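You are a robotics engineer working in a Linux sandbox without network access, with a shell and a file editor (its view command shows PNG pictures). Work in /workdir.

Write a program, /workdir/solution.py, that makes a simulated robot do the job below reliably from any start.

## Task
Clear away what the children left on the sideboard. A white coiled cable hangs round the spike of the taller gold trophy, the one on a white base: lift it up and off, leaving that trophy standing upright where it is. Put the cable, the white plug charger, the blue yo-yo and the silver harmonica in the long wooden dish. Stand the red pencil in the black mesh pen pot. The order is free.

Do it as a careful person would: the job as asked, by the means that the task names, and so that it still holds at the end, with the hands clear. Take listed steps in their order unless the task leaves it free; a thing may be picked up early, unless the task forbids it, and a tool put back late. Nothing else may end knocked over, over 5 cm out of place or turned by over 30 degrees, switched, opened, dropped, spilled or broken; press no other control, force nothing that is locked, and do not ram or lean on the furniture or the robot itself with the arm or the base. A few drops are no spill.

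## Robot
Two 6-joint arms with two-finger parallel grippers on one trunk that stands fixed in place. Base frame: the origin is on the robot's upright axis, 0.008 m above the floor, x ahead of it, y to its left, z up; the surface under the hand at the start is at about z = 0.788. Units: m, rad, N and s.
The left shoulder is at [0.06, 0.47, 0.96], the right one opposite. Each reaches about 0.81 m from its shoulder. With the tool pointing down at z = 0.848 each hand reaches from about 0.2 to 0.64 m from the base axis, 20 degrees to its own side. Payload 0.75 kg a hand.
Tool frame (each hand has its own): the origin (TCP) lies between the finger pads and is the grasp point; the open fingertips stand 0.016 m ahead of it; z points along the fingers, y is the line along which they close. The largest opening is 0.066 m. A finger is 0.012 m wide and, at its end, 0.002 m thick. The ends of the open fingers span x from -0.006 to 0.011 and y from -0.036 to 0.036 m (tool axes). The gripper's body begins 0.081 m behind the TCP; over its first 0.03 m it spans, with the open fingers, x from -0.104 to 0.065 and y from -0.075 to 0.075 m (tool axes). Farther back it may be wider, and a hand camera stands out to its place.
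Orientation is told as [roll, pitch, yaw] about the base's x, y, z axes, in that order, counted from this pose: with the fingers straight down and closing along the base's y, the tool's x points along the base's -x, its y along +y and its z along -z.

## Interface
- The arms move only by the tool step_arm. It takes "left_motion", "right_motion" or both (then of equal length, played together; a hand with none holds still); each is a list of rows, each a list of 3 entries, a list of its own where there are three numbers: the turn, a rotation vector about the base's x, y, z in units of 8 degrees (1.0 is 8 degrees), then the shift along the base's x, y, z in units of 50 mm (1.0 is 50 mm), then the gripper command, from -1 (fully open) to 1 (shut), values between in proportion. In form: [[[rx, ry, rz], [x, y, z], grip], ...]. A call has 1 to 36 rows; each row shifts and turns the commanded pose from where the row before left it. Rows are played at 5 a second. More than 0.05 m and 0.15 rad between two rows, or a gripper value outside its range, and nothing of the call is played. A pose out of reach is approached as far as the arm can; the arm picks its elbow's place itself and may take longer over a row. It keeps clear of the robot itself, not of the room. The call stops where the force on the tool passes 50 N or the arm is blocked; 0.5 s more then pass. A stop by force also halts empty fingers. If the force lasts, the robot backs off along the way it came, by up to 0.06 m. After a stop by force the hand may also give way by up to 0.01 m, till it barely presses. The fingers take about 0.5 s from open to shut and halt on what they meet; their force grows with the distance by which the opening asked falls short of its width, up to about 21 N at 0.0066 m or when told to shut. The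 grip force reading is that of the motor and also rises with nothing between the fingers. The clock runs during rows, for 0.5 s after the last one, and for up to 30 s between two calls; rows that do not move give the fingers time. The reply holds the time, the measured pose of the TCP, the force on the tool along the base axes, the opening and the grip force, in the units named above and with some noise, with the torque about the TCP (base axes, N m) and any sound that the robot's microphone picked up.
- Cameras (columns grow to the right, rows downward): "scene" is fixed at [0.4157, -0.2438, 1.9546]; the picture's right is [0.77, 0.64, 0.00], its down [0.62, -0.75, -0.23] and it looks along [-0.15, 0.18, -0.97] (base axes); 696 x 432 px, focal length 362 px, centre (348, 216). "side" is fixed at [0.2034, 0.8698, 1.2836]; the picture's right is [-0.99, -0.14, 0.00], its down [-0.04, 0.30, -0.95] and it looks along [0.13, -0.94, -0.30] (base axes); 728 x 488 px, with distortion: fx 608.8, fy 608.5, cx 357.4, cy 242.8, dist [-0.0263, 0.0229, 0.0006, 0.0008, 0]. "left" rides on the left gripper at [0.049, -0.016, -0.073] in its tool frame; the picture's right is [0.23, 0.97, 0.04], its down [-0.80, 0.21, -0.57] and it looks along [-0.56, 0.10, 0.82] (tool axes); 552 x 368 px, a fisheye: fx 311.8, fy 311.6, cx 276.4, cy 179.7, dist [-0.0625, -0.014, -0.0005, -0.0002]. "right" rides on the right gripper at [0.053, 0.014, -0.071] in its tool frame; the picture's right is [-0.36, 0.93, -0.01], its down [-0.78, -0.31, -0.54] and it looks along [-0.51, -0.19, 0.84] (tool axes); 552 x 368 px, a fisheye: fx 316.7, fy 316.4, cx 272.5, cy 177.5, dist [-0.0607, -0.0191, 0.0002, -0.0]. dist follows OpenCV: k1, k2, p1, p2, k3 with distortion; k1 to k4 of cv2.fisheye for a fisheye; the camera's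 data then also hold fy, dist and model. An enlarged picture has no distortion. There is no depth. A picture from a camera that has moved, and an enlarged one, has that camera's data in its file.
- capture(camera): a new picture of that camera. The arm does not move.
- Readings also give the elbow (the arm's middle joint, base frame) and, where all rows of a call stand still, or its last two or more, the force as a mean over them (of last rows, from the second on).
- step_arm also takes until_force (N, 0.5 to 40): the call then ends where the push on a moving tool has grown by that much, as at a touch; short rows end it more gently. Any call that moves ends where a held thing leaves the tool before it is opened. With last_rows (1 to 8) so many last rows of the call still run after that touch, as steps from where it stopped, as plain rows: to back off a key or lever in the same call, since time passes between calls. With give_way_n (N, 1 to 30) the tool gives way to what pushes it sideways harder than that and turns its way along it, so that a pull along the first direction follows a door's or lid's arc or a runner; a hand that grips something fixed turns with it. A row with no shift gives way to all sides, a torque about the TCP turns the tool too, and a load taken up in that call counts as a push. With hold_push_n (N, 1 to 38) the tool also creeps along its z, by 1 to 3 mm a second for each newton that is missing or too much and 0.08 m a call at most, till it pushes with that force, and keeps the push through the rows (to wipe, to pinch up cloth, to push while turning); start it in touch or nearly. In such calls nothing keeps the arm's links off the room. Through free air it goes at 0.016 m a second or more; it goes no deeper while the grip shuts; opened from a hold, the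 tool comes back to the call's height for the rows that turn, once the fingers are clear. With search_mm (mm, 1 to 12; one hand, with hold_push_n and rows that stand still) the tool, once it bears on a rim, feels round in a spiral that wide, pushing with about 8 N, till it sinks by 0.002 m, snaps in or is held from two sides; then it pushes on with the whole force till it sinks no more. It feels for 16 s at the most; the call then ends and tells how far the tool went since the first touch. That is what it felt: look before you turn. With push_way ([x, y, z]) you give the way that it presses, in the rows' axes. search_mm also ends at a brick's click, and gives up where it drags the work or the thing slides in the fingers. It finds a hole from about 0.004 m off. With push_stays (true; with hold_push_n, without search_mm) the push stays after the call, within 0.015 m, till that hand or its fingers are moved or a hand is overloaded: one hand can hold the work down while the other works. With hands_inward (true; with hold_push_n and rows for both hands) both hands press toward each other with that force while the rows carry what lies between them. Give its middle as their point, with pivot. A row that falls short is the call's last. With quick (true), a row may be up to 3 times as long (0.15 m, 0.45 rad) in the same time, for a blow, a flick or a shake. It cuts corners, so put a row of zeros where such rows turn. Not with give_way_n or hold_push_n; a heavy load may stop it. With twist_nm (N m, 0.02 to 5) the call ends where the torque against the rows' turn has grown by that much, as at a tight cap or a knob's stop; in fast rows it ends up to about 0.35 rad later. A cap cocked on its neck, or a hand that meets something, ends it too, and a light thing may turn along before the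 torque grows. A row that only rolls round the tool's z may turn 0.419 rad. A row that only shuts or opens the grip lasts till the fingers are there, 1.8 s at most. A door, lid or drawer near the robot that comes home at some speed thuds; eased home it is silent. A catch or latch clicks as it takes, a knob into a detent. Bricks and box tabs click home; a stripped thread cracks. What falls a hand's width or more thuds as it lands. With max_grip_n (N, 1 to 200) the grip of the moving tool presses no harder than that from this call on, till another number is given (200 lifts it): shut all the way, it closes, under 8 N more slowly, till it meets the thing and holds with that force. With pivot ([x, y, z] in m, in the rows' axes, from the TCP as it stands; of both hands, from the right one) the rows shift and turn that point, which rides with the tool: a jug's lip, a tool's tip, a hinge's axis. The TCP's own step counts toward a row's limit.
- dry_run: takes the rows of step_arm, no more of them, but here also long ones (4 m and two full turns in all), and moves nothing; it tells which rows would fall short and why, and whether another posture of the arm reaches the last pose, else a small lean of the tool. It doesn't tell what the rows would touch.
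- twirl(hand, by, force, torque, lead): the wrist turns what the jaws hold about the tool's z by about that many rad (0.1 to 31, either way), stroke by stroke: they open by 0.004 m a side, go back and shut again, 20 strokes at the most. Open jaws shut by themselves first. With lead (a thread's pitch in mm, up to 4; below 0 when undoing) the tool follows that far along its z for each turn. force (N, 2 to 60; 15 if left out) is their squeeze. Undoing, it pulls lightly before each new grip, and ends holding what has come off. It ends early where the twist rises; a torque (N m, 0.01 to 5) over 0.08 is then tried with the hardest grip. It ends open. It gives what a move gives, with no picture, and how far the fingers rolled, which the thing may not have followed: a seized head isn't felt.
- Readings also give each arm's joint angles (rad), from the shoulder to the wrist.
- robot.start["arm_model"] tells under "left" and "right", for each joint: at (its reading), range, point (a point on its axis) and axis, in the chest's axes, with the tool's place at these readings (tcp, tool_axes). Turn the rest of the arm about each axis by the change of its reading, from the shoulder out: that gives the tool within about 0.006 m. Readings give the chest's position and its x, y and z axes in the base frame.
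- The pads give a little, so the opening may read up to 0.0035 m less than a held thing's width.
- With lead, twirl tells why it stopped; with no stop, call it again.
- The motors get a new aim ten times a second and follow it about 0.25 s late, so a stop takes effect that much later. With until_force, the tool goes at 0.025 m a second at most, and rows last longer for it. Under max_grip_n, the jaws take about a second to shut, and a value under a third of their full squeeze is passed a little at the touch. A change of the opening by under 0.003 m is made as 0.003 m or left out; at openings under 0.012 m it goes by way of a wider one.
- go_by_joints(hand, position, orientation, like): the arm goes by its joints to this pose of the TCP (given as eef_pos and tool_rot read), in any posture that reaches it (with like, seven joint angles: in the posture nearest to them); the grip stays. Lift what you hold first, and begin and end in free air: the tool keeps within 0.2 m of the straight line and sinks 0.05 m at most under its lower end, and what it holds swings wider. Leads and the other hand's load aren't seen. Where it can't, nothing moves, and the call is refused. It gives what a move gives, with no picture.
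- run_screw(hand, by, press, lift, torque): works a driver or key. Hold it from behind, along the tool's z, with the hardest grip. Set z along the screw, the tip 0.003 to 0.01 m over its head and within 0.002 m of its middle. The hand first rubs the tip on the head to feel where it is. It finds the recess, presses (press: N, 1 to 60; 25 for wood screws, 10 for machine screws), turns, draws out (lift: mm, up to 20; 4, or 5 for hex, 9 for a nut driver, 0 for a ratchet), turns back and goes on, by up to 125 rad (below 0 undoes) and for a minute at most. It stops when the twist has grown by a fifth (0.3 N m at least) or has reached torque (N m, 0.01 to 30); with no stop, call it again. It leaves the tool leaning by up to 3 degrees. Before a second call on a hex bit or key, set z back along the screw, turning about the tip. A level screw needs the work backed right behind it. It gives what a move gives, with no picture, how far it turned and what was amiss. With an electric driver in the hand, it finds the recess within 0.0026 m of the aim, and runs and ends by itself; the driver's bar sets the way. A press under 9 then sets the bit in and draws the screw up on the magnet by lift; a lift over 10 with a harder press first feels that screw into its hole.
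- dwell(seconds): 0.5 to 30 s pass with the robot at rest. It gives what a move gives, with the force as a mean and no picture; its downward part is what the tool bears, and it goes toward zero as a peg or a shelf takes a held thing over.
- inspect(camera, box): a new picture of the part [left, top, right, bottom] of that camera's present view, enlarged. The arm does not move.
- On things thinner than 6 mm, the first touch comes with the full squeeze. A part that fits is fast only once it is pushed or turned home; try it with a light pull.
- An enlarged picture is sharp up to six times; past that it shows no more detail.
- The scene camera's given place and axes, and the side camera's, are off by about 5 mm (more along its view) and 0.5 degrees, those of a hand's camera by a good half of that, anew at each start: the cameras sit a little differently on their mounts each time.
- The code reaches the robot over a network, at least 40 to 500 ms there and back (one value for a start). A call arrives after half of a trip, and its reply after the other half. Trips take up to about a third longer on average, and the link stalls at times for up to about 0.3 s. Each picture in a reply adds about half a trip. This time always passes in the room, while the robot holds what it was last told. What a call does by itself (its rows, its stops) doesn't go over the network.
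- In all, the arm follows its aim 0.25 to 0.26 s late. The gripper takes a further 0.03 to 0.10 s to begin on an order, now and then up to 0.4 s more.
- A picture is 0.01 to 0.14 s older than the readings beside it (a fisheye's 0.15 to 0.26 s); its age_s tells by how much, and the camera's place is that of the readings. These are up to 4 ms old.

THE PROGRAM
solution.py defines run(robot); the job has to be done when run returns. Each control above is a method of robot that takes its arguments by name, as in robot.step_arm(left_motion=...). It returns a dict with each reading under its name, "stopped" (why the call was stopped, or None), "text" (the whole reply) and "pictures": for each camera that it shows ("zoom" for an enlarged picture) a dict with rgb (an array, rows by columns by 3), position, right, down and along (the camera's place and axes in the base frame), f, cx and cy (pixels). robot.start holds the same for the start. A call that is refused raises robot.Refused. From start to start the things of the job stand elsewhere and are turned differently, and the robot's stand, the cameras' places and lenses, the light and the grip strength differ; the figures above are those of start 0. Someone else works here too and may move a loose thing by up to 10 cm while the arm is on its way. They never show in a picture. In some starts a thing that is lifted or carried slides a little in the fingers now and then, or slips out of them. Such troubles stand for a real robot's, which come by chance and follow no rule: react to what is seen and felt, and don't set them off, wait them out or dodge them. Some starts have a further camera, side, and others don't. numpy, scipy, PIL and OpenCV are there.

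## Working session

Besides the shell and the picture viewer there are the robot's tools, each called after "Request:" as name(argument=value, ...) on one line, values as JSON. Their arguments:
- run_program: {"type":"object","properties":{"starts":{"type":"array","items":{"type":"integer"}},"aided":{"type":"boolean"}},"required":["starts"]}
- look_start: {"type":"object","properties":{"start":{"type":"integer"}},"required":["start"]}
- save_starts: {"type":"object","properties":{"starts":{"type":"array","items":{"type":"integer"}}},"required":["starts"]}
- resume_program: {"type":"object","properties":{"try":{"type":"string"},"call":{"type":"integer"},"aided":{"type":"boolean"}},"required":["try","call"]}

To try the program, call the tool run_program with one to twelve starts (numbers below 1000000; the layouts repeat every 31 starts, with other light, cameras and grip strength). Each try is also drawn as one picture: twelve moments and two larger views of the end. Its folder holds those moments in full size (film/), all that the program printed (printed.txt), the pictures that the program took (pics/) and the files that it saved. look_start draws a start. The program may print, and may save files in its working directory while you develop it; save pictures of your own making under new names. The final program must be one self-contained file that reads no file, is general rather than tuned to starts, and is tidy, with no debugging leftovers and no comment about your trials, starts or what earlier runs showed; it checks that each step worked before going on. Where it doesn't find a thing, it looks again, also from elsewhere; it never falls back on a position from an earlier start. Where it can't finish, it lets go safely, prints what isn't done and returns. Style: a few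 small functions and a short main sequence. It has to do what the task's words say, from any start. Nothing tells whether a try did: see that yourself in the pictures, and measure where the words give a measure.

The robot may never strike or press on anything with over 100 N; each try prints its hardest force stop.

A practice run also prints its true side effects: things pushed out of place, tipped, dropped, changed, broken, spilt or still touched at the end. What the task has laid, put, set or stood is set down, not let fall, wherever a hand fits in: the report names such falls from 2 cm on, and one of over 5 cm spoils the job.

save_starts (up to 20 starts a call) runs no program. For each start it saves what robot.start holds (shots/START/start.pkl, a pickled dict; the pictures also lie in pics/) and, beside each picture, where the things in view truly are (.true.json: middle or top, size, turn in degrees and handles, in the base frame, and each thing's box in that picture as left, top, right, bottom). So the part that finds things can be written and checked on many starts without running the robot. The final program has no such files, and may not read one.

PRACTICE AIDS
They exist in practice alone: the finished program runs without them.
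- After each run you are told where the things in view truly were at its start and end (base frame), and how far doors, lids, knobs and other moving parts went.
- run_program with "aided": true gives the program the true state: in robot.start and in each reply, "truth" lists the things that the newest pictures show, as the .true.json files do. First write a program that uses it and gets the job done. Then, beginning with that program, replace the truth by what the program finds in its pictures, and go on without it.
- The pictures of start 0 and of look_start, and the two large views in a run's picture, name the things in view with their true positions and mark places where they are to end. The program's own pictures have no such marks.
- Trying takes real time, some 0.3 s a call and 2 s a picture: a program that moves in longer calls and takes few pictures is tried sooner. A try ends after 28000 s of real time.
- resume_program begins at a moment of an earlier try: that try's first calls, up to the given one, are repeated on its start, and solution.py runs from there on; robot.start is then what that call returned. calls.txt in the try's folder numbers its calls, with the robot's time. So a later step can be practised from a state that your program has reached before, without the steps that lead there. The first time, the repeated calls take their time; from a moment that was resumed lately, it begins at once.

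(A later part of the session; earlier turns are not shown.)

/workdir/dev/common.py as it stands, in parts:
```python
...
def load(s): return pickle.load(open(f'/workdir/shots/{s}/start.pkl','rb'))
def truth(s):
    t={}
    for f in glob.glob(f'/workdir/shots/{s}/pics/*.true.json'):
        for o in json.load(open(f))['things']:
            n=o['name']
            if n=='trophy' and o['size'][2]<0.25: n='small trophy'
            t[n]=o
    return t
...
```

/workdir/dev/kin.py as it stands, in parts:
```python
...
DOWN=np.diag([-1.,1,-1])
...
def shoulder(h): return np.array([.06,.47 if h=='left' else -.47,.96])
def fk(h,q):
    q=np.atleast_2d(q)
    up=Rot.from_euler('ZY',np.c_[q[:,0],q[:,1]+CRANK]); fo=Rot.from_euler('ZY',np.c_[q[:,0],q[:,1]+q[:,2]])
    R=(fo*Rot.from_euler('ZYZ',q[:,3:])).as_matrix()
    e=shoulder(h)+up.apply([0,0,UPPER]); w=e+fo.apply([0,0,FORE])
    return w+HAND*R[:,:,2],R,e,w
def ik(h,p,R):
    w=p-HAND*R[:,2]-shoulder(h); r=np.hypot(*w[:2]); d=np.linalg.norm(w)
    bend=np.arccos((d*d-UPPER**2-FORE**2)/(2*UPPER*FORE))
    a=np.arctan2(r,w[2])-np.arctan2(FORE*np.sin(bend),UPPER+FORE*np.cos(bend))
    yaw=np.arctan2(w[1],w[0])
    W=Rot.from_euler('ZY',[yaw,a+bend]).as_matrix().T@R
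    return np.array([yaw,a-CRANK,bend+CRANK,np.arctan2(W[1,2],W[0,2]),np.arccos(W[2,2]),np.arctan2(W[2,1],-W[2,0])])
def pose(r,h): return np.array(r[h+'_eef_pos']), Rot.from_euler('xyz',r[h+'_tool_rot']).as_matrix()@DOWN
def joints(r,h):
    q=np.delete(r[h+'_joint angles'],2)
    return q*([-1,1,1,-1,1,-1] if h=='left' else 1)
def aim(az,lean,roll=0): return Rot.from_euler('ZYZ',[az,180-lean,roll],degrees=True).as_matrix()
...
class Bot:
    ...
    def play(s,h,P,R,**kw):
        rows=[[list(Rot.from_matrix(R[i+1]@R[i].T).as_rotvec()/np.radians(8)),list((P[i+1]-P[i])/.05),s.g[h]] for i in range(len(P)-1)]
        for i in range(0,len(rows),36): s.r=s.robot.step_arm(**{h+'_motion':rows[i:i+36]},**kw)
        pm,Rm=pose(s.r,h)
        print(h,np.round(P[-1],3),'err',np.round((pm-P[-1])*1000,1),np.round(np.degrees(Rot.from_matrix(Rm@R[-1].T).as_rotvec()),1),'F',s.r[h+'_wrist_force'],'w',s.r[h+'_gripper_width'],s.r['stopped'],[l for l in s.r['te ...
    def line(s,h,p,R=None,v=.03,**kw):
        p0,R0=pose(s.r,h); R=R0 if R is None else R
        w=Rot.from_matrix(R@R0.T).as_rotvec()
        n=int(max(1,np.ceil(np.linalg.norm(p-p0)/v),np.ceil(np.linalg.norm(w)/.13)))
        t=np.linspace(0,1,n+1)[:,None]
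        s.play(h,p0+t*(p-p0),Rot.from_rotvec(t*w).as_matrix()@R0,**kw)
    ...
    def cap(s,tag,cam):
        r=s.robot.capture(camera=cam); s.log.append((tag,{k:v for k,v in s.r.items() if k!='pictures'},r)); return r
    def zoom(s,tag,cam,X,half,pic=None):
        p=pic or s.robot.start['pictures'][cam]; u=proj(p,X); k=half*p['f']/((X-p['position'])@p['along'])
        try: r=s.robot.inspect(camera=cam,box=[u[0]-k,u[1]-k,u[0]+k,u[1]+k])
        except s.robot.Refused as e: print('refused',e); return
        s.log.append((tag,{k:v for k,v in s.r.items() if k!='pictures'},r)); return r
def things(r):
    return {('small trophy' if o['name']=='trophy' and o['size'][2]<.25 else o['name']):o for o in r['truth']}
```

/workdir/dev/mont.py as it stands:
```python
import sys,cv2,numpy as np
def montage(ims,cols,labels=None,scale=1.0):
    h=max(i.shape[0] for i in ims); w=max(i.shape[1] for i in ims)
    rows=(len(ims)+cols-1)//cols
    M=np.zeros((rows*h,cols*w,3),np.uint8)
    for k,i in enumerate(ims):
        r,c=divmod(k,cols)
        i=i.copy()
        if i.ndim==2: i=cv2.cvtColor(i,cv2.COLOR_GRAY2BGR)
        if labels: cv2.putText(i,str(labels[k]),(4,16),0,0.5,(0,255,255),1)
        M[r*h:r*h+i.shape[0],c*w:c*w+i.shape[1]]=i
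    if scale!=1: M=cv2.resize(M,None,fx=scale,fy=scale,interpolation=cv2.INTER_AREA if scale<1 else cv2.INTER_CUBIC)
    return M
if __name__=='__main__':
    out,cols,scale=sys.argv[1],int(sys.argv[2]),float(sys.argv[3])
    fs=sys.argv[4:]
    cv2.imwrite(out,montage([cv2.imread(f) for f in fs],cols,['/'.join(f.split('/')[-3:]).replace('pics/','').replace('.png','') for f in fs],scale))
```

View /workdir/view/m1.png

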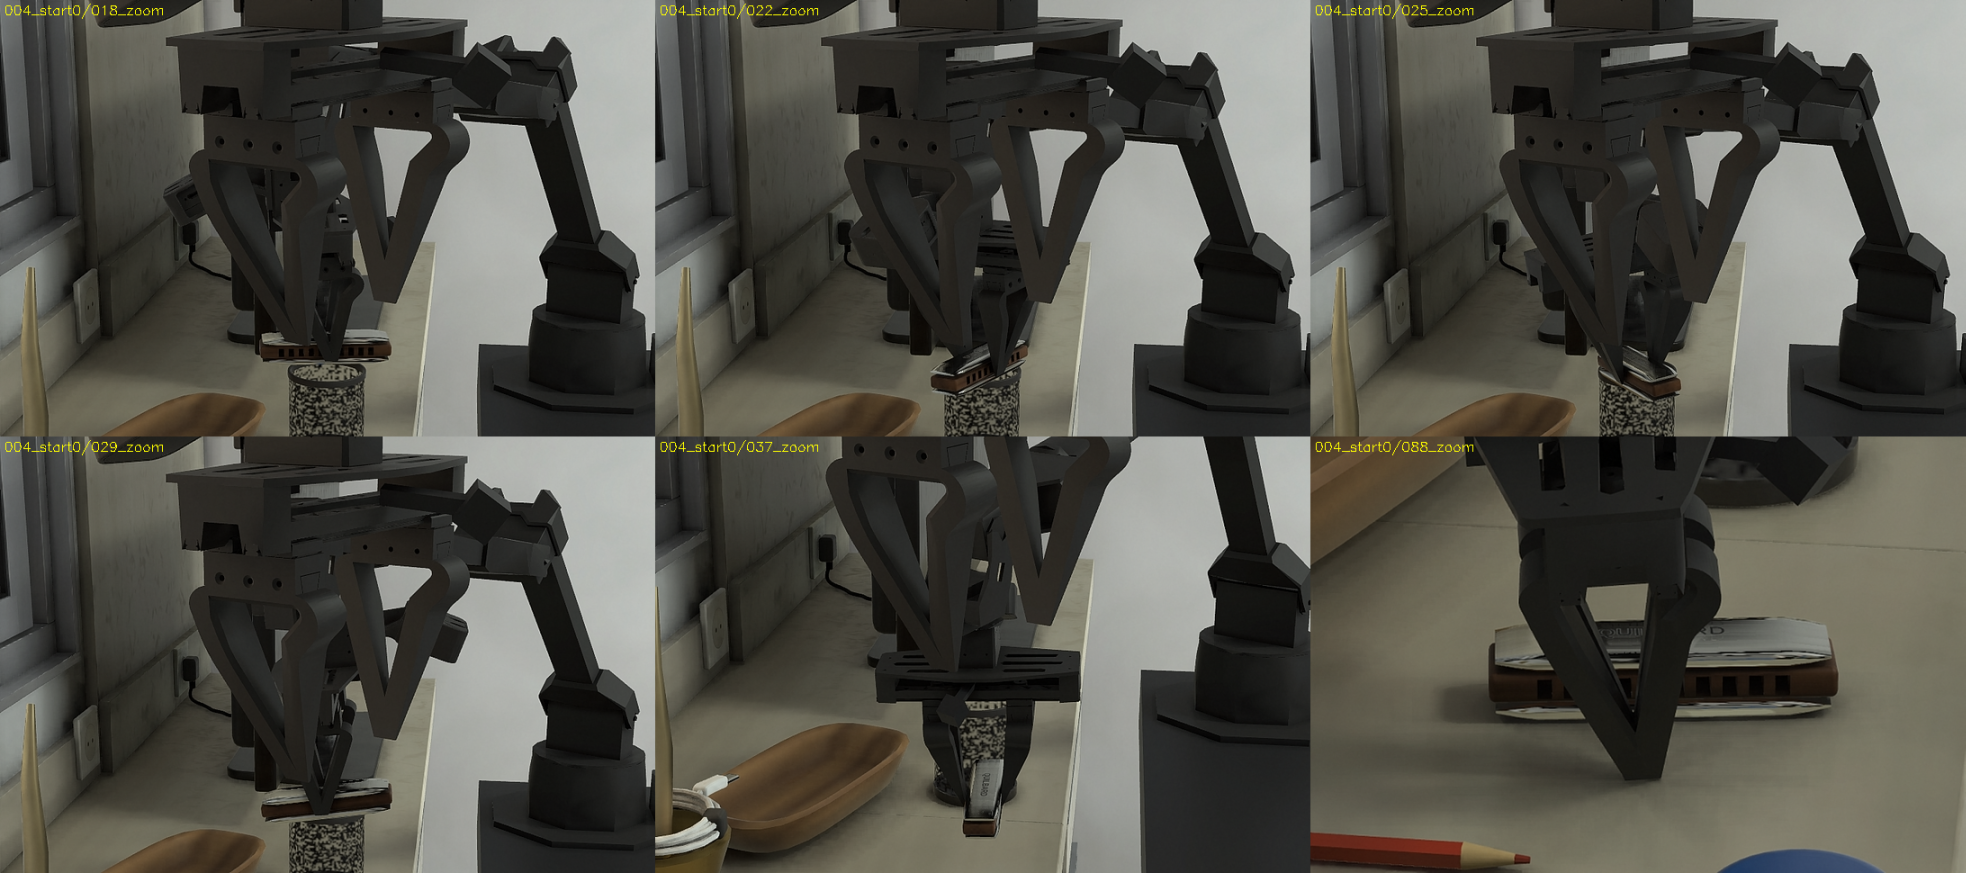

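```bash
cd /workdir/dev; cat >> common.py <<'E'
def rays(p,uv):
    xy=(np.atleast_2d(uv)-[p['cx'],p['cy']])/[p['f'],p.get('fy',p['f'])]
    if p.get('model')=='fisheye':
        td=np.linalg.norm(xy,axis=1)+1e-12; th=td.copy(); k=p['dist']
        for _ in range(12): th=td/(1+k[0]*th**2+k[1]*th**4+k[2]*th**6+k[3]*th**8)
        c=np.c_[xy*(np.sin(th)/td)[:,None],np.cos(th)]
    else:
        c=np.c_[xy,np.ones(len(xy))]; c/=np.linalg.norm(c,axis=1,keepdims=True)
    return c@np.array([p['right'],p['down'],p['along']])
E
cat > calib2.py <<'E'
from common import *
from kin import pose,joints,things,fk,shoulder,ik,aim
import cv2,sys
from scipy.optimize import least_squares
from mont import montage
np.set_printoptions(precision=1,suppress=True,linewidth=250)
T=truth(0)
def marks(p):
    rgb=p['rgb'].astype(float)+4; r,g,b=rgb.transpose(2,0,1); out={}
    dark=cv2.dilate((rgb.max(2)<62).astype(np.uint8),np.ones((7,7)))>0; dark[:3]=dark[-3:]=True; dark[:,:3]=dark[:,-3:]=True
    for n,m in(('y',(b>1.35*r)&(b>50)),('p',(r>1.9*g)&(r>70))):
        k,L,S,C=cv2.connectedComponentsWithStats(m.astype(np.uint8))
        best=None
        for i in np.argsort(-S[1:,4])[:4]+1:
            v,u=np.nonzero(L==i); uv=np.c_[u,v]+0.
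            if len(u)<60: continue
            c=uv.mean(0); _,s,V=np.linalg.svd(uv-c,full_matrices=False)
            if n=='p' and s[0]/s[1]<8: continue
            if dark[v,u].sum()>0: break
            if n=='y': out[0]=c
            else:
                t=(uv-c)@V[0]; E=c+np.outer([t.min(),t.max()],V[0]); D=rays(p,E); X=D[:,0]/-D[:,2]
                E=E[np.argsort(X)]; out[1]=E[0]; out[2]=E[1]
            break
    return out
def torque(h,q):
    P,R,e,w=fk(h,q); s=shoulder(h)
    cs=[(s+e)/2,(e+w)/2,w+.07*R[:,:,2]-.015*R[:,:,0]]; ms=[.8,.75,.75]
    Y=Rot.from_euler('Z',q[:,0]).apply([0,1,0]); F=(w-e)/.3
    Y5=(Rot.from_euler('ZY',np.c_[q[:,0],q[:,1]+q[:,2]])*Rot.from_euler('Z',q[:,3])).apply([0,1,0])
    tq=np.zeros_like(q)
    for j,(pt,ax,k0) in enumerate([(s,Y,0),(e,Y,1),(w,F,2),(w,Y5,2),(w,R[:,:,2],2)]):
        for c,m in list(zip(cs,ms))[k0:]: tq[:,j+1]+=(np.cross(c-pt,[0,0,-9.8*m])*ax).sum(1)
    return tq
if __name__=='__main__':
  for s in(0,31,62):
    log=[l for l in pickle.load(open(f'../runs/004_start{s}/log.pkl','rb')) if l[0]=='held'][1:]
    h='right'; Q=np.array([ik(h,*pose(st,h)) for _,st,_ in log]); H=np.array([things(r)['harmonica']['centre'] for _,_,r in log])
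    obs=[];ims=[]
    for i,(_,st,r) in enumerate(log):
        p=r['pictures'][h]; P,R=pose(st,h); cam=R.T@(p['position']-P); im=p['rgb'][:,:,::-1].copy()
        for k,uv in marks(p).items():
            obs.append((i,k,R.T@rays(p,uv)[0])); cv2.drawMarker(im,tuple(uv.astype(int)),(0,255,0),0,9)
        ims.append(im)
    cv2.imwrite('../view/m1.png',montage(ims,6,scale=.55))
    I,K,D=[np.array(a) for a in zip(*obs)]; TQ=torque(h,Q)
    L0=np.array([T['yo-yo']['centre'],[.435-.056,-.036,.791],[.435+.075,-.036,.791]])
    for sag in(1e-6,.02):
        def res(x,full=False):
            P,R,_,_=fk(h,Q+x[:6]+TQ*x[24:30]); P=P+x[6:9]
            a=P+R@x[9:12]-H; a=np.einsum('nij,ni->nj',R,a)
            v=np.einsum('nij,ni->nj',R[I],(L0+np.outer([0,1,0],[x[18],0,0]))[K]-P[I])-cam-x[12:15]; d=np.linalg.norm(v,axis=1,keepdims=True)
            b=v-d*Rot.from_rotvec(x[15:18]).apply(D)
            if full: return a,b
            return np.r_[(a*[1,1,1 if s==62 else .1]).ravel()/.001,b.ravel()/.001,x[:6]/.05,x[6:9]/.02,x[10]/.0005,x[12:15]/.002,x[15:18]/.004,x[19:24],x[24:30]/sag]
        f=least_squares(res,np.zeros(30),loss='soft_l1',x_scale='jac'); x=f.x; a,b=res(x,True)
        print(s,'dq',np.degrees(x[:6]),'base',x[6:9]*1e3,'held',x[9:12]*1e3,'cam',x[12:15]*1e3,np.degrees(x[15:18]),'sag',np.degrees(x[24:30]))
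        print('   rms held',a.std(0)*1e3,'marks',len(b),np.percentile(np.linalg.norm(b,axis=1),[50,80,95])*1e3)
        for pp in([.3,-.47,1.16],[.3,-.47,.96],[.4,-.47,.85]):
            q=ik(h,np.array(pp),aim(0,0))[None]; print('   err at',pp,(fk(h,q+x[:6]+torque(h,q)*x[24:30])[0][0]+x[6:9]-pp)*1e3,end='')
        print()
E
python3 calib2.py
```

```text
0 dq [-0.3 -0.4  0.2  1.5  3.5 -2.4] base [12.5 -3.3 -0.2] held [ 0.2 -0.1 13.6] cam [-2.4 -3.1 11.9] [-0.2 -0.3 -0. ] sag [-0.  0.  0. -0. -0. -0.]
   rms held [0.8 0.5 3.8] marks 11 [ 1.7  2.5 24.7]
   err at [0.3, -0.47, 1.16] [-1.5  0.3  0.9]   err at [0.3, -0.47, 0.96] [-0.7  0.5  0.9]   err at [0.4, -0.47, 0.85] [-0.3 -1.   1.8]
0 dq [-0.3 -1.6  1.8  1.5  3.6 -2.4] base [12.6 -2.7 -4.6] held [ 0.5 -0.1 11.4] cam [-1.6 -3.6 10.7] [-0.2 -0.2 -0. ] sag [-0.   0.1 -0.5 -1.1 -0.8 -0. ]
   rms held [0.9 0.5 3.9] marks 11 [ 1.5  2.6 24.5]
   err at [0.3, -0.47, 1.16] [-4.6  0.8 -0.5]   err at [0.3, -0.47, 0.96] [-1.2  0.9 -0.5]   err at [0.4, -0.47, 0.85] [-1.6 -0.5 -0.7]
31 dq [-0.3 -0.4  0.2  1.9  3.6 -2.4] base [14.  -3.7  1.1] held [ 1.6 -0.1 16.9] cam [0.1 0.2 0.2] [-0.  0. -0.] sag [-0. -0. -0. -0.  0. -0.]
   rms held [0.7 0.4 3.3] marks 2 [0.1 0.1 0.1]
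   err at [0.3, -0.47, 1.16] [-0.2  1.1  2.3]   err at [0.3, -0.47, 0.96] [0.7 1.4 2.4]   err at [0.4, -0.47, 0.85] [ 1.2 -0.3  3.2]
31 dq [-0.3  0.3  0.5  1.9  3.8 -2.5] base [13.8 -3.7  1.4] held [ 1.6 -0.1 16.6] cam [-0.2  0.2  0.1] [-0. -0. -0.] sag [ 0.  -0.1 -0.2 -0.3  0.4 -0. ]
   rms held [0.7 0.3 3.4] marks 2 [0.  0.1 0.1]
   err at [0.3, -0.47, 1.16] [0.9 1.1 1.9]   err at [0.3, -0.47, 0.96] [0.8 1.3 1.9]   err at [0.4, -0.47, 0.85] [ 0.3 -0.3  2. ]
62 dq [-0.4 -0.  -0.4  1.4  4.1 -2.6] base [12.1 -3.2  0.6] held [ 2.1 -0.  11.6] cam [-0.1 -2.7  0.7] [-0.2 -0.1  0. ] sag [ 0.  0.  0.  0. -0. -0.]
   rms held [0.5 0.4 0.6] marks 9 [11.6 14.8 41.3]
   err at [0.3, -0.47, 1.16] [-1.5 -0.1  3. ]   err at [0.3, -0.47, 0.96] [0. 0. 3.]   err at [0.4, -0.47, 0.85] [ 0.7 -1.3  2.7]
62 dq [-0.3 -0.6 -1.1  1.4  3.9 -2.6] base [12.4 -2.9 -1.3] held [ 2.1 -0.1 10.8] cam [ 0.3 -2.9  0.9] [-0.2 -0.1  0. ] sag [-0.   0.   0.3 -0.1 -0.9 -0. ]
   rms held [0.6 0.3 0.6] marks 9 [10.1 15.  41.5]
   err at [0.3, -0.47, 1.16] [-2.6  0.2  1.7]   err at [0.3, -0.47, 0.96] [-0.3  0.3  1.8]   err at [0.4, -0.47, 0.85] [ 2.  -1.   2.7]
```

View /workdir/view/m1.png

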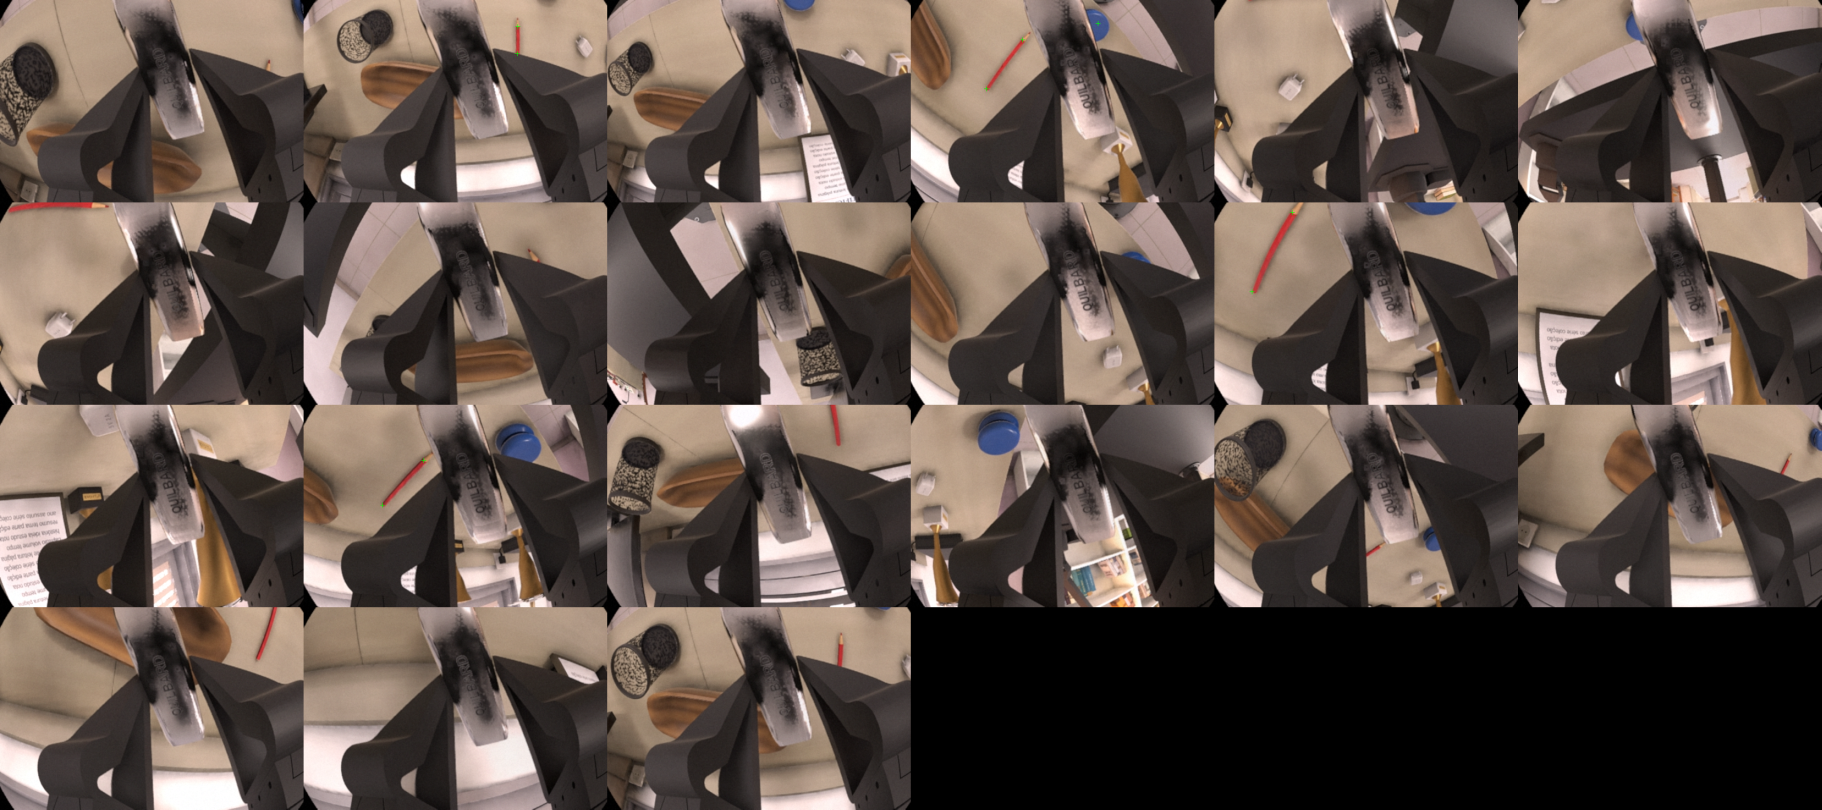

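```bash
cd /workdir
cp dev/kin.py solution.py; cat >> solution.py <<'E'
def run(robot):
    b=Bot(robot); T=things(robot.start); rec=[]
    try:
        cmd={h:pose(b.r,h) for h in('left','right')}
        play=b.play
        def logged(h,P,R,**kw):
            rows=[[list(Rot.from_matrix(R[i+1]@R[i].T).as_rotvec()/np.radians(8)),list((P[i+1]-P[i])/.05),b.g[h]] for i in range(len(P)-1)]
            for i in range(0,len(rows),36): b.r=robot.step_arm(**{h+'_motion':rows[i:i+36]},**kw)
            cmd[h]=(cmd[h][0]+P[-1]-P[0],R[-1]@R[0].T@cmd[h][1])
            rec.append((h,cmd[h],b.r,tag))
        b.play=logged; tag='move'
        def jmove(h,q1,v=.045):
            q0=ik(h,*cmd[h])
            for n in range(1,99):
                P,Rs,_,_=fk(h,np.linspace(q0,q1,n+1))
                if np.linalg.norm(np.diff(P,axis=0),axis=1).max()<v and (Rot.from_matrix(Rs[1:])*Rot.from_matrix(Rs[:-1]).inv()).magnitude().max()<.14: break
            b.play(h,P,Rs)
        for h,s in(('left',1),('right',-1)):
            jmove(h,ik(h,*cmd[h]))
            q=joints(b.r,h); a=np.degrees(q[0])
            jmove(h,ik(h,shoulder(h)+[.2*np.cos(q[0]),.2*np.sin(q[0]),.17],aim(0,0)))
            jmove(h,ik(h,np.array([.08,.25*s,1.05]),aim(-85*s,0)))
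        b.cap('park','scene')
        rng=np.random.default_rng(0); h='right'
        for p,az,lean in(((.22,-.2,1.0),60,0),((.3,-.03,.95),60,0),((.33,.02,.93),60,35)):
            q=ik(h,np.array(p),aim(az,lean)); tag='move'; jmove(h,q)
            for k in range(14):
                tag='fric'
                if k%7!=1: qq=q+rng.uniform(-1,1,6)*[.05,.03,.04,.08,.08,.08]*(1 if k<7 else .4)
                jmove(h,qq)
        tag='move'
        if abs(T['trophy']['centre'][0]-.428)<.003:
            D=T['carved wooden dish']; c=np.array(D['centre']); a=np.radians(D['yaw']); u=np.array([np.cos(a),np.sin(a),0]); v=np.array([-u[1],u[0],0])
            dq=np.radians([-.3,-.4,.2,1.5,3.5,-2.4]); sh=np.array([.0125,-.0033,0]); b.g[h]=1
            for du,dv in[(0,0),(0,.015),(0,.03),(0,.04),(0,.05),(.05,0),(.08,0),(.1,0),(.115,0),(.08,.03)]:
                R=aim(D['yaw']+(180 if dv else 90),0); P=c+u*du+v*dv; tag='move'
                jmove(h,ik(h,np.r_[P[:2],.875]-sh,R)-dq); tag='dish'
                jmove(h,ik(h,np.r_[P[:2],.80+(.012 if dv>.045 or du>.11 else 0)]-sh,R)-dq,.012)
            tag='move'; jmove(h,ik(h,np.r_[P[:2],1.0],R)); jmove(h,ik(h,np.array([.08,-.25,1.05]),aim(85,0)))
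            h='left'
            for az in(-90,0,90):
                p=np.array([.17,.25,1.19]); jmove(h,ik(h,p,aim(az,0))); b.zoom('shape','side',p+[0,0,.1],.14)
    finally: pickle.dump((b.log,rec),open('log.pkl','wb'))
E
```

```text
(no output)
```

Request:
run_program(starts=[0,5,17], aided=true)

```text
start 0: the program ran to its end; ended at 109 s after 80 calls; force stops 0; side effects: none; picture: runs/005_start0/film.png
truly, at the start (base frame, m): coiled cable middle [0.43, 0.278, 1.018]; carved wooden dish middle [0.492, -0.257, 0.81], turned -109.0 degrees; plug charger middle [0.412, 0.14, 0.799], turned -130.0 degrees; yo-yo middle [0.282, 0.027, 0.805], turned 94.0 degrees; harmonica middle [0.335, -0.134, 0.798], turned -171.0 degrees; coloured pencil middle [0.435, -0.036, 0.791], turned -90.0 degrees; pen pot middle [0.338, -0.326, 0.836], turned 122.0 degrees; trophy middle [0.428, 0.289, 0.961], turned -85.0 degrees; framed certificate middle [0.675, 0.117, 0.912], turned -92.0 degrees
truly, at the end (base frame, m): coiled cable middle [0.43, 0.275, 1.018]; carved wooden dish middle [0.491, -0.274, 0.81], turned -115.0 degrees; plug charger middle [0.412, 0.14, 0.799], turned -130.0 degrees; yo-yo middle [0.282, 0.027, 0.805], turned 94.0 degrees; harmonica middle [0.335, -0.134, 0.798], turned -171.0 degrees; coloured pencil middle [0.435, -0.036, 0.791], turned -90.0 degrees; pen pot middle [0.338, -0.326, 0.836], turned 122.0 degrees; trophy middle [0.428, 0.289, 0.961], turned -85.0 degrees
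refused -101.82159050855753 is not a number from 0 to 488
refused -101.82159050855753 is not a number from 0 to 488
refused -101.82159050855753 is not a number from 0 to 488

start 5: the program ran to its end; ended at 50 s after 52 calls; force stops 0; side effects: none; picture: runs/005_start5/film.png
truly, at the start (base frame, m): coiled cable middle [0.454, 0.389, 1.01], turned -2.0 degrees; carved wooden dish middle [0.64, -0.181, 0.815], turned -104.0 degrees; plug charger middle [0.378, 0.136, 0.803], turned 20.0 degrees; yo-yo middle [0.359, 0.065, 0.81], turned -95.0 degrees; harmonica middle [0.41, -0.04, 0.802], turned 51.0 degrees; coloured pencil middle [0.496, 0.079, 0.794], turned -91.0 degrees; pen pot middle [0.418, -0.183, 0.84], turned -8.0 degrees; trophy middle [0.438, 0.39, 0.954], turned -3.0 degrees; television middle [0.471, -0.773, 1.043], turned -91.0 degrees; disc player power button middle [0.45, 0.637, 0.821], slid to -0.0 (shut 0.0, open 0.003); disc player play button middle [0.451, 0.672, 0.821], slid to -0.0 (shut 0.0, open 0.003)
truly, at the end (base frame, m): coiled cable middle [0.454, 0.389, 1.01], turned -2.0 degrees; carved wooden dish middle [0.64, -0.181, 0.815], turned -104.0 degrees; plug charger middle [0.378, 0.136, 0.803], turned 20.0 degrees; yo-yo middle [0.359, 0.065, 0.81], turned -95.0 degrees; harmonica middle [0.41, -0.04, 0.802], turned 51.0 degrees; coloured pencil middle [0.496, 0.079, 0.794], turned -91.0 degrees; pen pot middle [0.418, -0.183, 0.84], turned -8.0 degrees; trophy middle [0.438, 0.39, 0.954], turned -3.0 degrees; framed certificate middle [0.68, 0.23, 0.913], turned -66.0 degrees
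truly, parts that move: disc player power button slides from 0 (shut) to 3 (open) mm: -0 at the start, -0 to -0 on the way, -0 at the end; disc player play button slides from 0 (shut) to 3 (open) mm: -0 at the start, -0 to -0 on the way, -0 at the end

start 17: the program ran to its end; ended at 47 s after 52 calls; force stops 0; side effects: none; picture: runs/005_start17/film.png
truly, at the start (base frame, m): coiled cable middle [0.554, 0.346, 1.034]; carved wooden dish middle [0.567, -0.038, 0.828], turned -97.0 degrees; plug charger middle [0.493, 0.226, 0.816], turned 120.0 degrees; yo-yo middle [0.341, 0.317, 0.821], turned -30.0 degrees; harmonica middle [0.377, 0.039, 0.814], turned 15.0 degrees; coloured pencil middle [0.478, 0.098, 0.807], turned -94.0 degrees; pen pot middle [0.344, -0.217, 0.853], turned -4.0 degrees; trophy middle [0.564, 0.35, 0.976], turned -166.0 degrees; television middle [0.398, -0.751, 1.056], turned -94.0 degrees; disc player play button middle [0.471, 0.693, 0.834], slid to -0.0 (shut 0.0, open 0.003); disc player power button middle [0.468, 0.658, 0.834], slid to -0.0 (shut 0.0, open 0.003); disc player eject button middle [0.478, 0.78, 0.834], slid to -0.0 (shut 0.0, open 0.003)
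truly, at the end (base frame, m): coiled cable middle [0.552, 0.346, 1.034]; carved wooden dish middle [0.567, -0.038, 0.828], turned -97.0 degrees; plug charger middle [0.493, 0.226, 0.816], turned 120.0 degrees; yo-yo middle [0.341, 0.317, 0.821], turned -30.0 degrees; harmonica middle [0.377, 0.039, 0.814], turned 15.0 degrees; coloured pencil middle [0.478, 0.098, 0.807], turned -94.0 degrees; pen pot middle [0.344, -0.217, 0.853], turned -4.0 degrees; trophy middle [0.564, 0.35, 0.977], turned -166.0 degrees; framed certificate middle [0.694, 0.231, 0.934], turned -94.0 degrees
truly, parts that move: disc player play button slides from 0 (shut) to 3 (open) mm: -0 at the start, -0 to -0 on the way, -0 at the end; disc player power button slides from 0 (shut) to 3 (open) mm: -0 at the start, -0 to -0 on the way, -0 at the end; disc player eject button slides from 0 (shut) to 3 (open) mm: -0 at the start, -0 to -0 on the way, -0 at the end
```

```bash
cd /workdir/dev; cat > fric.py <<'E'
from common import *
from kin import *
from calib2 import torque
import cv2
from mont import montage
np.set_printoptions(precision=1,suppress=True,linewidth=250)
def jac(h,q):
    P,R,_,_=fk(h,np.r_[[q],q+np.eye(6)*1e-5])
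    return np.c_[(P[1:]-P[0]),Rot.from_matrix(R[1:]@R[0].T).as_rotvec()]/1e-5
def plot(x,y,c,lab):
    im=np.full((260,310,3),255,np.uint8); xm=abs(x).max()*1.1+1e-9; ym=abs(y).max()*1.1
    cv2.line(im,(155,0),(155,260),(200,)*3); cv2.line(im,(0,130),(310,130),(200,)*3); cv2.rectangle(im,(0,0),(309,259),(0,0,0))
    for a,b,k in zip(x,y,c): cv2.circle(im,(int(155+a/xm*155),int(130-b/ym*130)),2,k,-1)
    cv2.putText(im,f'{lab} x{xm:.2f} y{ym:.2f}',(3,14),0,.45,(0,0,0)); return im
ims=[[],[],[]]; A=[]
for s,col in((0,(255,0,0)),(5,(0,160,0)),(17,(0,0,255))):
    log,rec=pickle.load(open(f'../runs/005_start{s}/log.pkl','rb')); prev=None
    for h,cmd,r,tag in rec:
        if h!='right': continue
        qc=ik(h,*cmd); q=ik(h,*pose(r,h)); tau=jac(h,q)@np.r_[r[h+'_wrist_force'],r[h+'_ft_torque']]
        if 'reach' in r['text']: print(s,[l for l in r['text'].split('\n') if 'reach' in l])
        if tag=='dish':
            dq=np.radians([-.3,-.4,.2,1.5,3.5,-2.4]); P,R,_,_=fk(h,q+dq); tip=P[0]+R[0]@[.0025,0,.016]+[.0125,-.0033,0]-[.492,-.257,.7875]
            print('dish',Rot.from_euler('z',109,degrees=True).apply(tip)*1e3,r[h+'_wrist_force'])
        elif prev is not None: A.append((np.degrees(qc-q),tau,np.degrees(q-prev),torque(h,q[None])[0],col))
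        prev=q
off,tau,mv,g=[np.array([a[i] for a in A]) for i in range(4)]; c=[a[4] for a in A]
for j in range(6):
    ims[0].append(plot(tau[:,j],off[:,j],c,f'j{j+1} off vs tau'))
    ims[1].append(plot(np.clip(mv[:,j],-4,4),off[:,j],c,'off vs move'))
    ims[2].append(plot(g[:,j],off[:,j],c,'off vs grav'))
    X=np.c_[tau[:,j],g[:,j],np.ones(len(g))]; k=np.linalg.lstsq(X,off[:,j],rcond=None)[0]; print(j+1,np.round(k,3).tolist(),(off[:,j]-X@k).std())
cv2.imwrite('../view/m1.png',montage(sum(ims,[]),6))
E
python3 fric.py
```

```text
dish [-2.4 -1.4  9.5] [8.8, 4.1, 19.2]
dish [ 1.5 15.1  9.5] [10.6, 6.2, 16.6]
dish [ 1.6 30.3  9.7] [9.6, 4.5, 17.4]
dish [ 3.  41.7  9.8] [10.8, 6.3, 17.7]
dish [ 3.6 48.9 12.1] [6.3, 2.4, 6.1]
dish [49.9  0.6  9.3] [7.0, 3.5, 20.2]
dish [78.9 -0.7  9.3] [6.5, 3.5, 20.5]
dish [101.   -0.    9.1] [4.2, 1.0, 17.9]
dish [114.5  -2.4  17.3] [5.0, 1.6, 14.5]
dish [83.6 31.7  9.6] [7.6, 1.8, 17.5]
1 [-0.231, 0.0, 0.019] 0.3039949509483928
2 [-0.154, -0.161, 0.457] 0.7946919995737879
3 [-0.115, 0.042, -0.703] 0.5793696431453105
4 [-0.609, 3.912, -0.375] 0.6521220362201169
5 [-0.01, 0.369, 0.08] 0.5236321952006665
6 [-1.631, 3.243, 0.191] 0.6839202564859036
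```

View /workdir/view/m1.png

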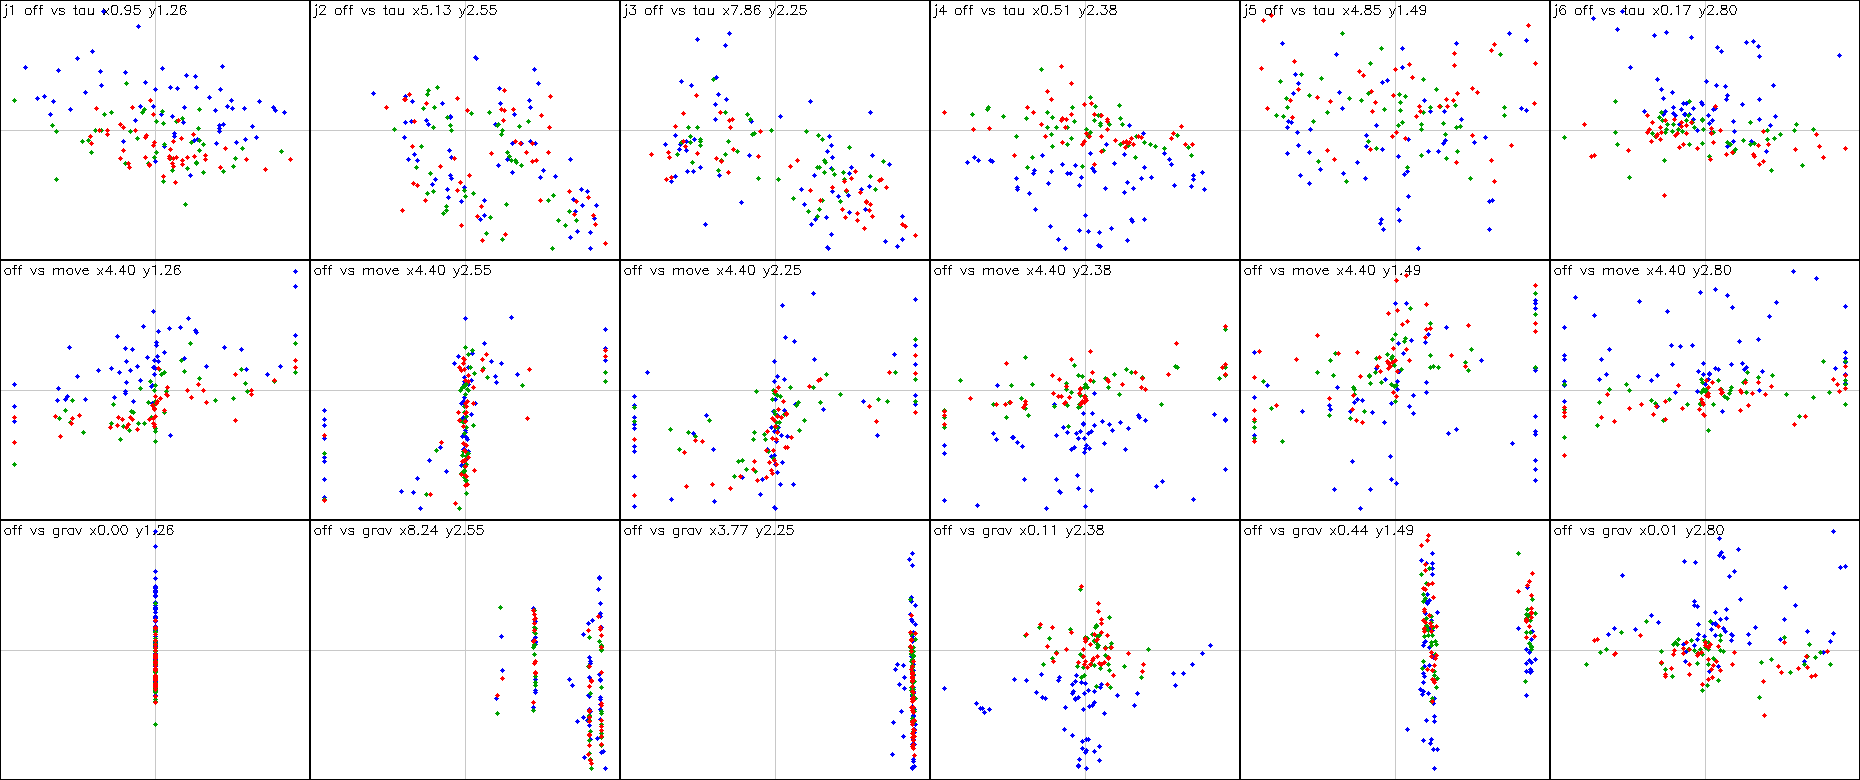

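```bash
cd /workdir/dev; cat > fric2.py <<'E'
from common import *
from kin import *
np.set_printoptions(precision=2,suppress=True,linewidth=250,floatmode='fixed',sign=' ')
log,rec=pickle.load(open(f'../runs/005_start5/log.pkl','rb')); prev=None
d=load(5); h='right'; p0,R0=pose(d,h); print(p0,d['right_tool_rot'])
for h,cmd,r,tag in rec[:38]:
    if h!='right': continue
    qc=ik(h,cmd[0],cmd[1]@R0.T@DOWN); q=ik(h,*pose(r,h))
    if prev is not None: print(tag[0],'mv',np.degrees(q-prev).clip(-9,9),'off',np.degrees(qc-q),r[h+'_wrist_force'],r[h+'_ft_torque'])
    else: print(pose(r,h)[0],r['right_tool_rot'])
    prev=q
E
python3 fric2.py
```

```text
[ 0.30 -0.47  1.16] [-0.002, 0.005, 0.002]
[ 0.30 -0.47  1.16] [0.002, 0.005, 0.003]
m mv [-0.13 -7.68  9.00 -0.00 -3.20 -0.08] off [-0.03 -1.43  1.00  0.00 -0.83  0.20] [9.4, 0.3, 8.0] [-0.04, 0.32, -0.05]
m mv [ 9.00  0.03  9.00  0.00 -9.00 -0.05] off [ 0.34  0.63  0.32 -0.00 -0.67  0.03] [0.9, -0.4, 5.5] [-0.34, -0.01, 0.03]
m mv [-9.00  9.00 -6.94 -0.00 -9.00 -0.13] off [-0.79  0.15 -0.10  0.01 -0.85 -0.29] [-5.6, -8.2, -2.6] [-0.34, 0.21, -0.05]
f mv [ 0.02  0.23 -1.87 -4.04  2.00  3.54] off [-0.02 -0.88 -0.34 -0.41  0.01 -0.03] [0.4, -3.2, -7.4] [0.32, -0.06, 0.01]
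f mv [ 0.26 -0.05  0.04 -0.53 -0.06  0.24] off [-0.28 -0.83 -0.37  0.12  0.08 -0.27] [-0.6, -3.5, -7.0] [0.35, -0.04, 0.04]
f mv [-0.40  0.52  1.46  8.17  0.17 -8.77] off [-0.07  0.24  0.46  0.40 -0.05  0.13] [-0.5, 0.7, 3.6] [0.19, -0.28, 0.03]
f mv [ 1.00 -0.79  1.09 -6.01  0.02  4.45] off [ 0.37 -1.37  0.22 -0.57  0.36  0.63] [7.1, 10.7, 0.4] [0.36, -0.15, 0.03]
f mv [-2.55  0.04 -2.44 -0.86 -0.88  1.20] off [-0.27 -0.07 -0.54 -0.18 -0.55  0.40] [-5.1, -6.3, -3.7] [-0.3, 0.16, 0.03]
f mv [ 1.71 -0.07  3.41  7.15  0.02  0.55] off [-0.17 -0.13  0.49  0.51 -0.42 -0.11] [3.7, 3.7, 4.5] [-0.16, -0.04, 0.07]
f mv [ 0.34 -0.01 -2.98 -1.81 -1.28 -2.99] off [-0.10 -0.10 -0.47 -0.03 -0.62 -0.27] [-2.5, -5.6, -3.2] [-0.27, 0.27, -0.01]
f mv [-0.73  0.22  1.87 -2.21 -0.38  0.76] off [-0.47  0.60  0.12 -0.38 -0.20  0.07] [-0.2, 0.3, 4.7] [-0.16, 0.22, 0.01]
f mv [ 0.00  0.09 -0.01 -0.18  0.04  0.04] off [-0.48  0.51  0.13 -0.20 -0.24  0.02] [-1.4, 0.3, 4.0] [0.04, 0.07, 0.0]
f mv [-0.01  0.02 -0.29  1.32 -1.16  1.18] off [-0.22 -0.27 -0.57  0.43 -0.36 -0.05] [-3.1, -5.4, -3.5] [-0.33, 0.09, 0.05]
f mv [-1.17  0.15 -0.04 -1.60  2.10 -2.13] off [-0.23  0.26  0.18 -0.35 -0.06  0.01] [-2.4, -1.6, 1.8] [0.36, -0.1, -0.07]
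f mv [ 0.27  0.04  0.02  1.19 -1.85  0.01] off [ 0.09 -0.71 -0.45  0.51 -0.59 -0.03] [-0.4, -2.6, -3.9] [-0.36, 0.09, 0.04]
f mv [ 0.17 -0.02 -0.58 -0.12 -0.11  1.92] off [ 0.07 -0.62 -0.53 -0.18 -0.24  0.33] [-1.1, -3.9, -4.8] [0.03, 0.12, 0.02]
f mv [-0.20  0.26 -0.06 -1.70  1.01  1.09] off [-0.20  0.14  0.03 -0.22 -0.04  0.18] [-4.5, -6.0, -2.8] [0.38, -0.1, 0.02]
m mv [ 2.62  9.00 -9.00  0.82  4.75  0.70] off [-0.06 -0.06 -0.17  0.39 -0.18 -0.01] [-7.8, -17.0, -4.4] [0.21, -0.25, 0.06]
f mv [ 0.02  1.64 -0.53 -0.52  1.09  4.36] off [-0.41 -0.15  0.37  0.21 -0.18  0.19] [-4.5, -7.5, 0.7] [0.28, -0.17, 0.04]
f mv [-0.10  0.10  0.07  0.07 -0.00 -0.11] off [-0.30 -0.24  0.30  0.14 -0.18  0.30] [-5.4, -9.8, 0.7] [0.28, -0.23, 0.01]
f mv [ 2.58 -0.09  1.30  0.68 -0.71 -1.40] off [ 0.03 -1.85  0.17  0.13 -0.29 -0.24] [8.3, 17.1, 0.9] [-0.33, 0.01, 0.01]
f mv [-2.72  0.05  0.13  3.82 -3.73 -0.51] off [-0.31 -0.96 -0.17  0.30 -0.36 -0.26] [6.4, 12.8, 2.9] [-0.3, 0.09, -0.01]
f mv [ 2.47 -0.01 -2.72 -0.38  7.16  1.51] off [ 0.17 -0.16 -0.63  0.04  0.42  0.34] [-8.1, -16.2, -3.6] [0.28, -0.05, 0.03]
f mv [-4.00  0.07  3.19 -0.15 -3.51 -5.90] off [-0.31 -0.20  0.16 -0.15 -0.64 -0.43] [2.4, 4.4, 5.1] [-0.24, 0.28, -0.02]
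f mv [ 3.40 -0.13 -2.25 -2.59 -0.73  5.73] off [ 0.04 -0.25 -0.41 -0.18 -0.29  0.27] [-8.3, -15.9, -2.0] [0.18, 0.01, 0.0]
f mv [-2.39  0.10  0.43 -2.13  1.24 -5.11] off [-0.36 -1.48  0.41 -0.11 -0.17 -0.36] [7.0, 13.3, 1.0] [0.39, -0.07, -0.03]
f mv [-0.04 -0.05  0.15 -0.12 -0.10 -0.13] off [-0.32 -1.42  0.25  0.01 -0.07 -0.23] [6.6, 13.6, 0.6] [0.4, -0.07, -0.05]
f mv [ 1.26 -0.01  0.67 -0.01  0.26 -0.07] off [ 0.06 -1.71  0.16  0.16  0.12  0.02] [7.5, 14.2, -0.4] [0.27, -0.25, 0.04]
f mv [-0.62 -0.02  0.28  1.64 -1.75  0.39] off [-0.27 -1.81 -0.05  0.34 -0.28  0.26] [9.8, 17.7, 0.7] [-0.34, 0.09, 0.05]
f mv [ 0.85  0.01 -0.55 -0.49  0.43  1.15] off [ 0.13 -2.11 -1.03 -0.18  0.49  0.27] [0.1, 0.3, -7.3] [0.35, -0.04, 0.02]
f mv [-0.00  0.05 -0.26 -0.08  1.02  0.46] off [-0.04 -1.70 -0.48  0.35  0.32  0.08] [1.7, 1.4, -3.5] [0.24, -0.24, 0.05]
f mv [ 0.14 -0.01 -0.01  0.98  0.29 -1.53] off [ 0.16 -1.94  0.01  0.04  0.15 -0.17] [4.5, 8.5, -2.9] [0.27, -0.27, -0.04]
m mv [-0.47 -7.37  9.00 -2.10 -9.00  2.33] off [-0.37 -2.24  0.09  0.33 -0.83 -0.23] [8.7, 15.5, -3.5] [-0.17, 0.19, -0.05]
f mv [-0.66 -0.13 -1.05  2.63 -1.17  3.09] off [-0.24 -0.71 -0.95  0.63 -0.46 -0.27] [-5.0, -6.7, -1.4] [-0.39, 0.09, 0.12]
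```

```bash
cd /workdir/dev; sed -i -e 's/P,R,_,_=fk(h,np.r_\[\[q\],q+np.eye(6)\*1e-5\])/_,R,_,P=fk(h,np.r_[[q],q+np.eye(6)*1e-5])/' -e "s/qc=ik(h,\*cmd); q=ik(h,\*pose(r,h));/qc=ik(h,cmd[0],cmd[1]@pose(load(s),h)[1].T@DOWN); q=joints(r,h); E.append(np.degrees(ik(h,*pose(r,h))-q)); E2.append(1e3*(pose(r,h)[0]-fk(h,q)[0][0]));/" -e 's/A=\[\]$/A=[];E=[];E2=[]/' fric.py; echo "print(np.round(np.std(E,0),2).tolist(),np.round(np.mean(E,0),2).tolist(),np.std(E2,0),np.mean(E2,0))" >> fric.py; python3 fric.py | grep -v dish
```

```text
1 [-0.255, 0.0, -0.073] 0.22691689305613683
2 [-0.385, -0.096, -0.12] 0.338152438301092
3 [-0.26, 0.395, -1.244] 0.45402799614007944
4 [-1.72, -0.541, -0.122] 0.3342532577354512
5 [-0.733, 0.065, -0.581] 0.3926592823652067
6 [-2.095, -12.469, 0.209] 0.40012856108651607
[0.04, 0.04, 0.07, 0.07, 0.07, 0.08] [0.0, -0.12, 0.1, -0.0, -0.03, 0.06] [0.3 0.3 0.4] [-0.2 -0.3  0.4]
```

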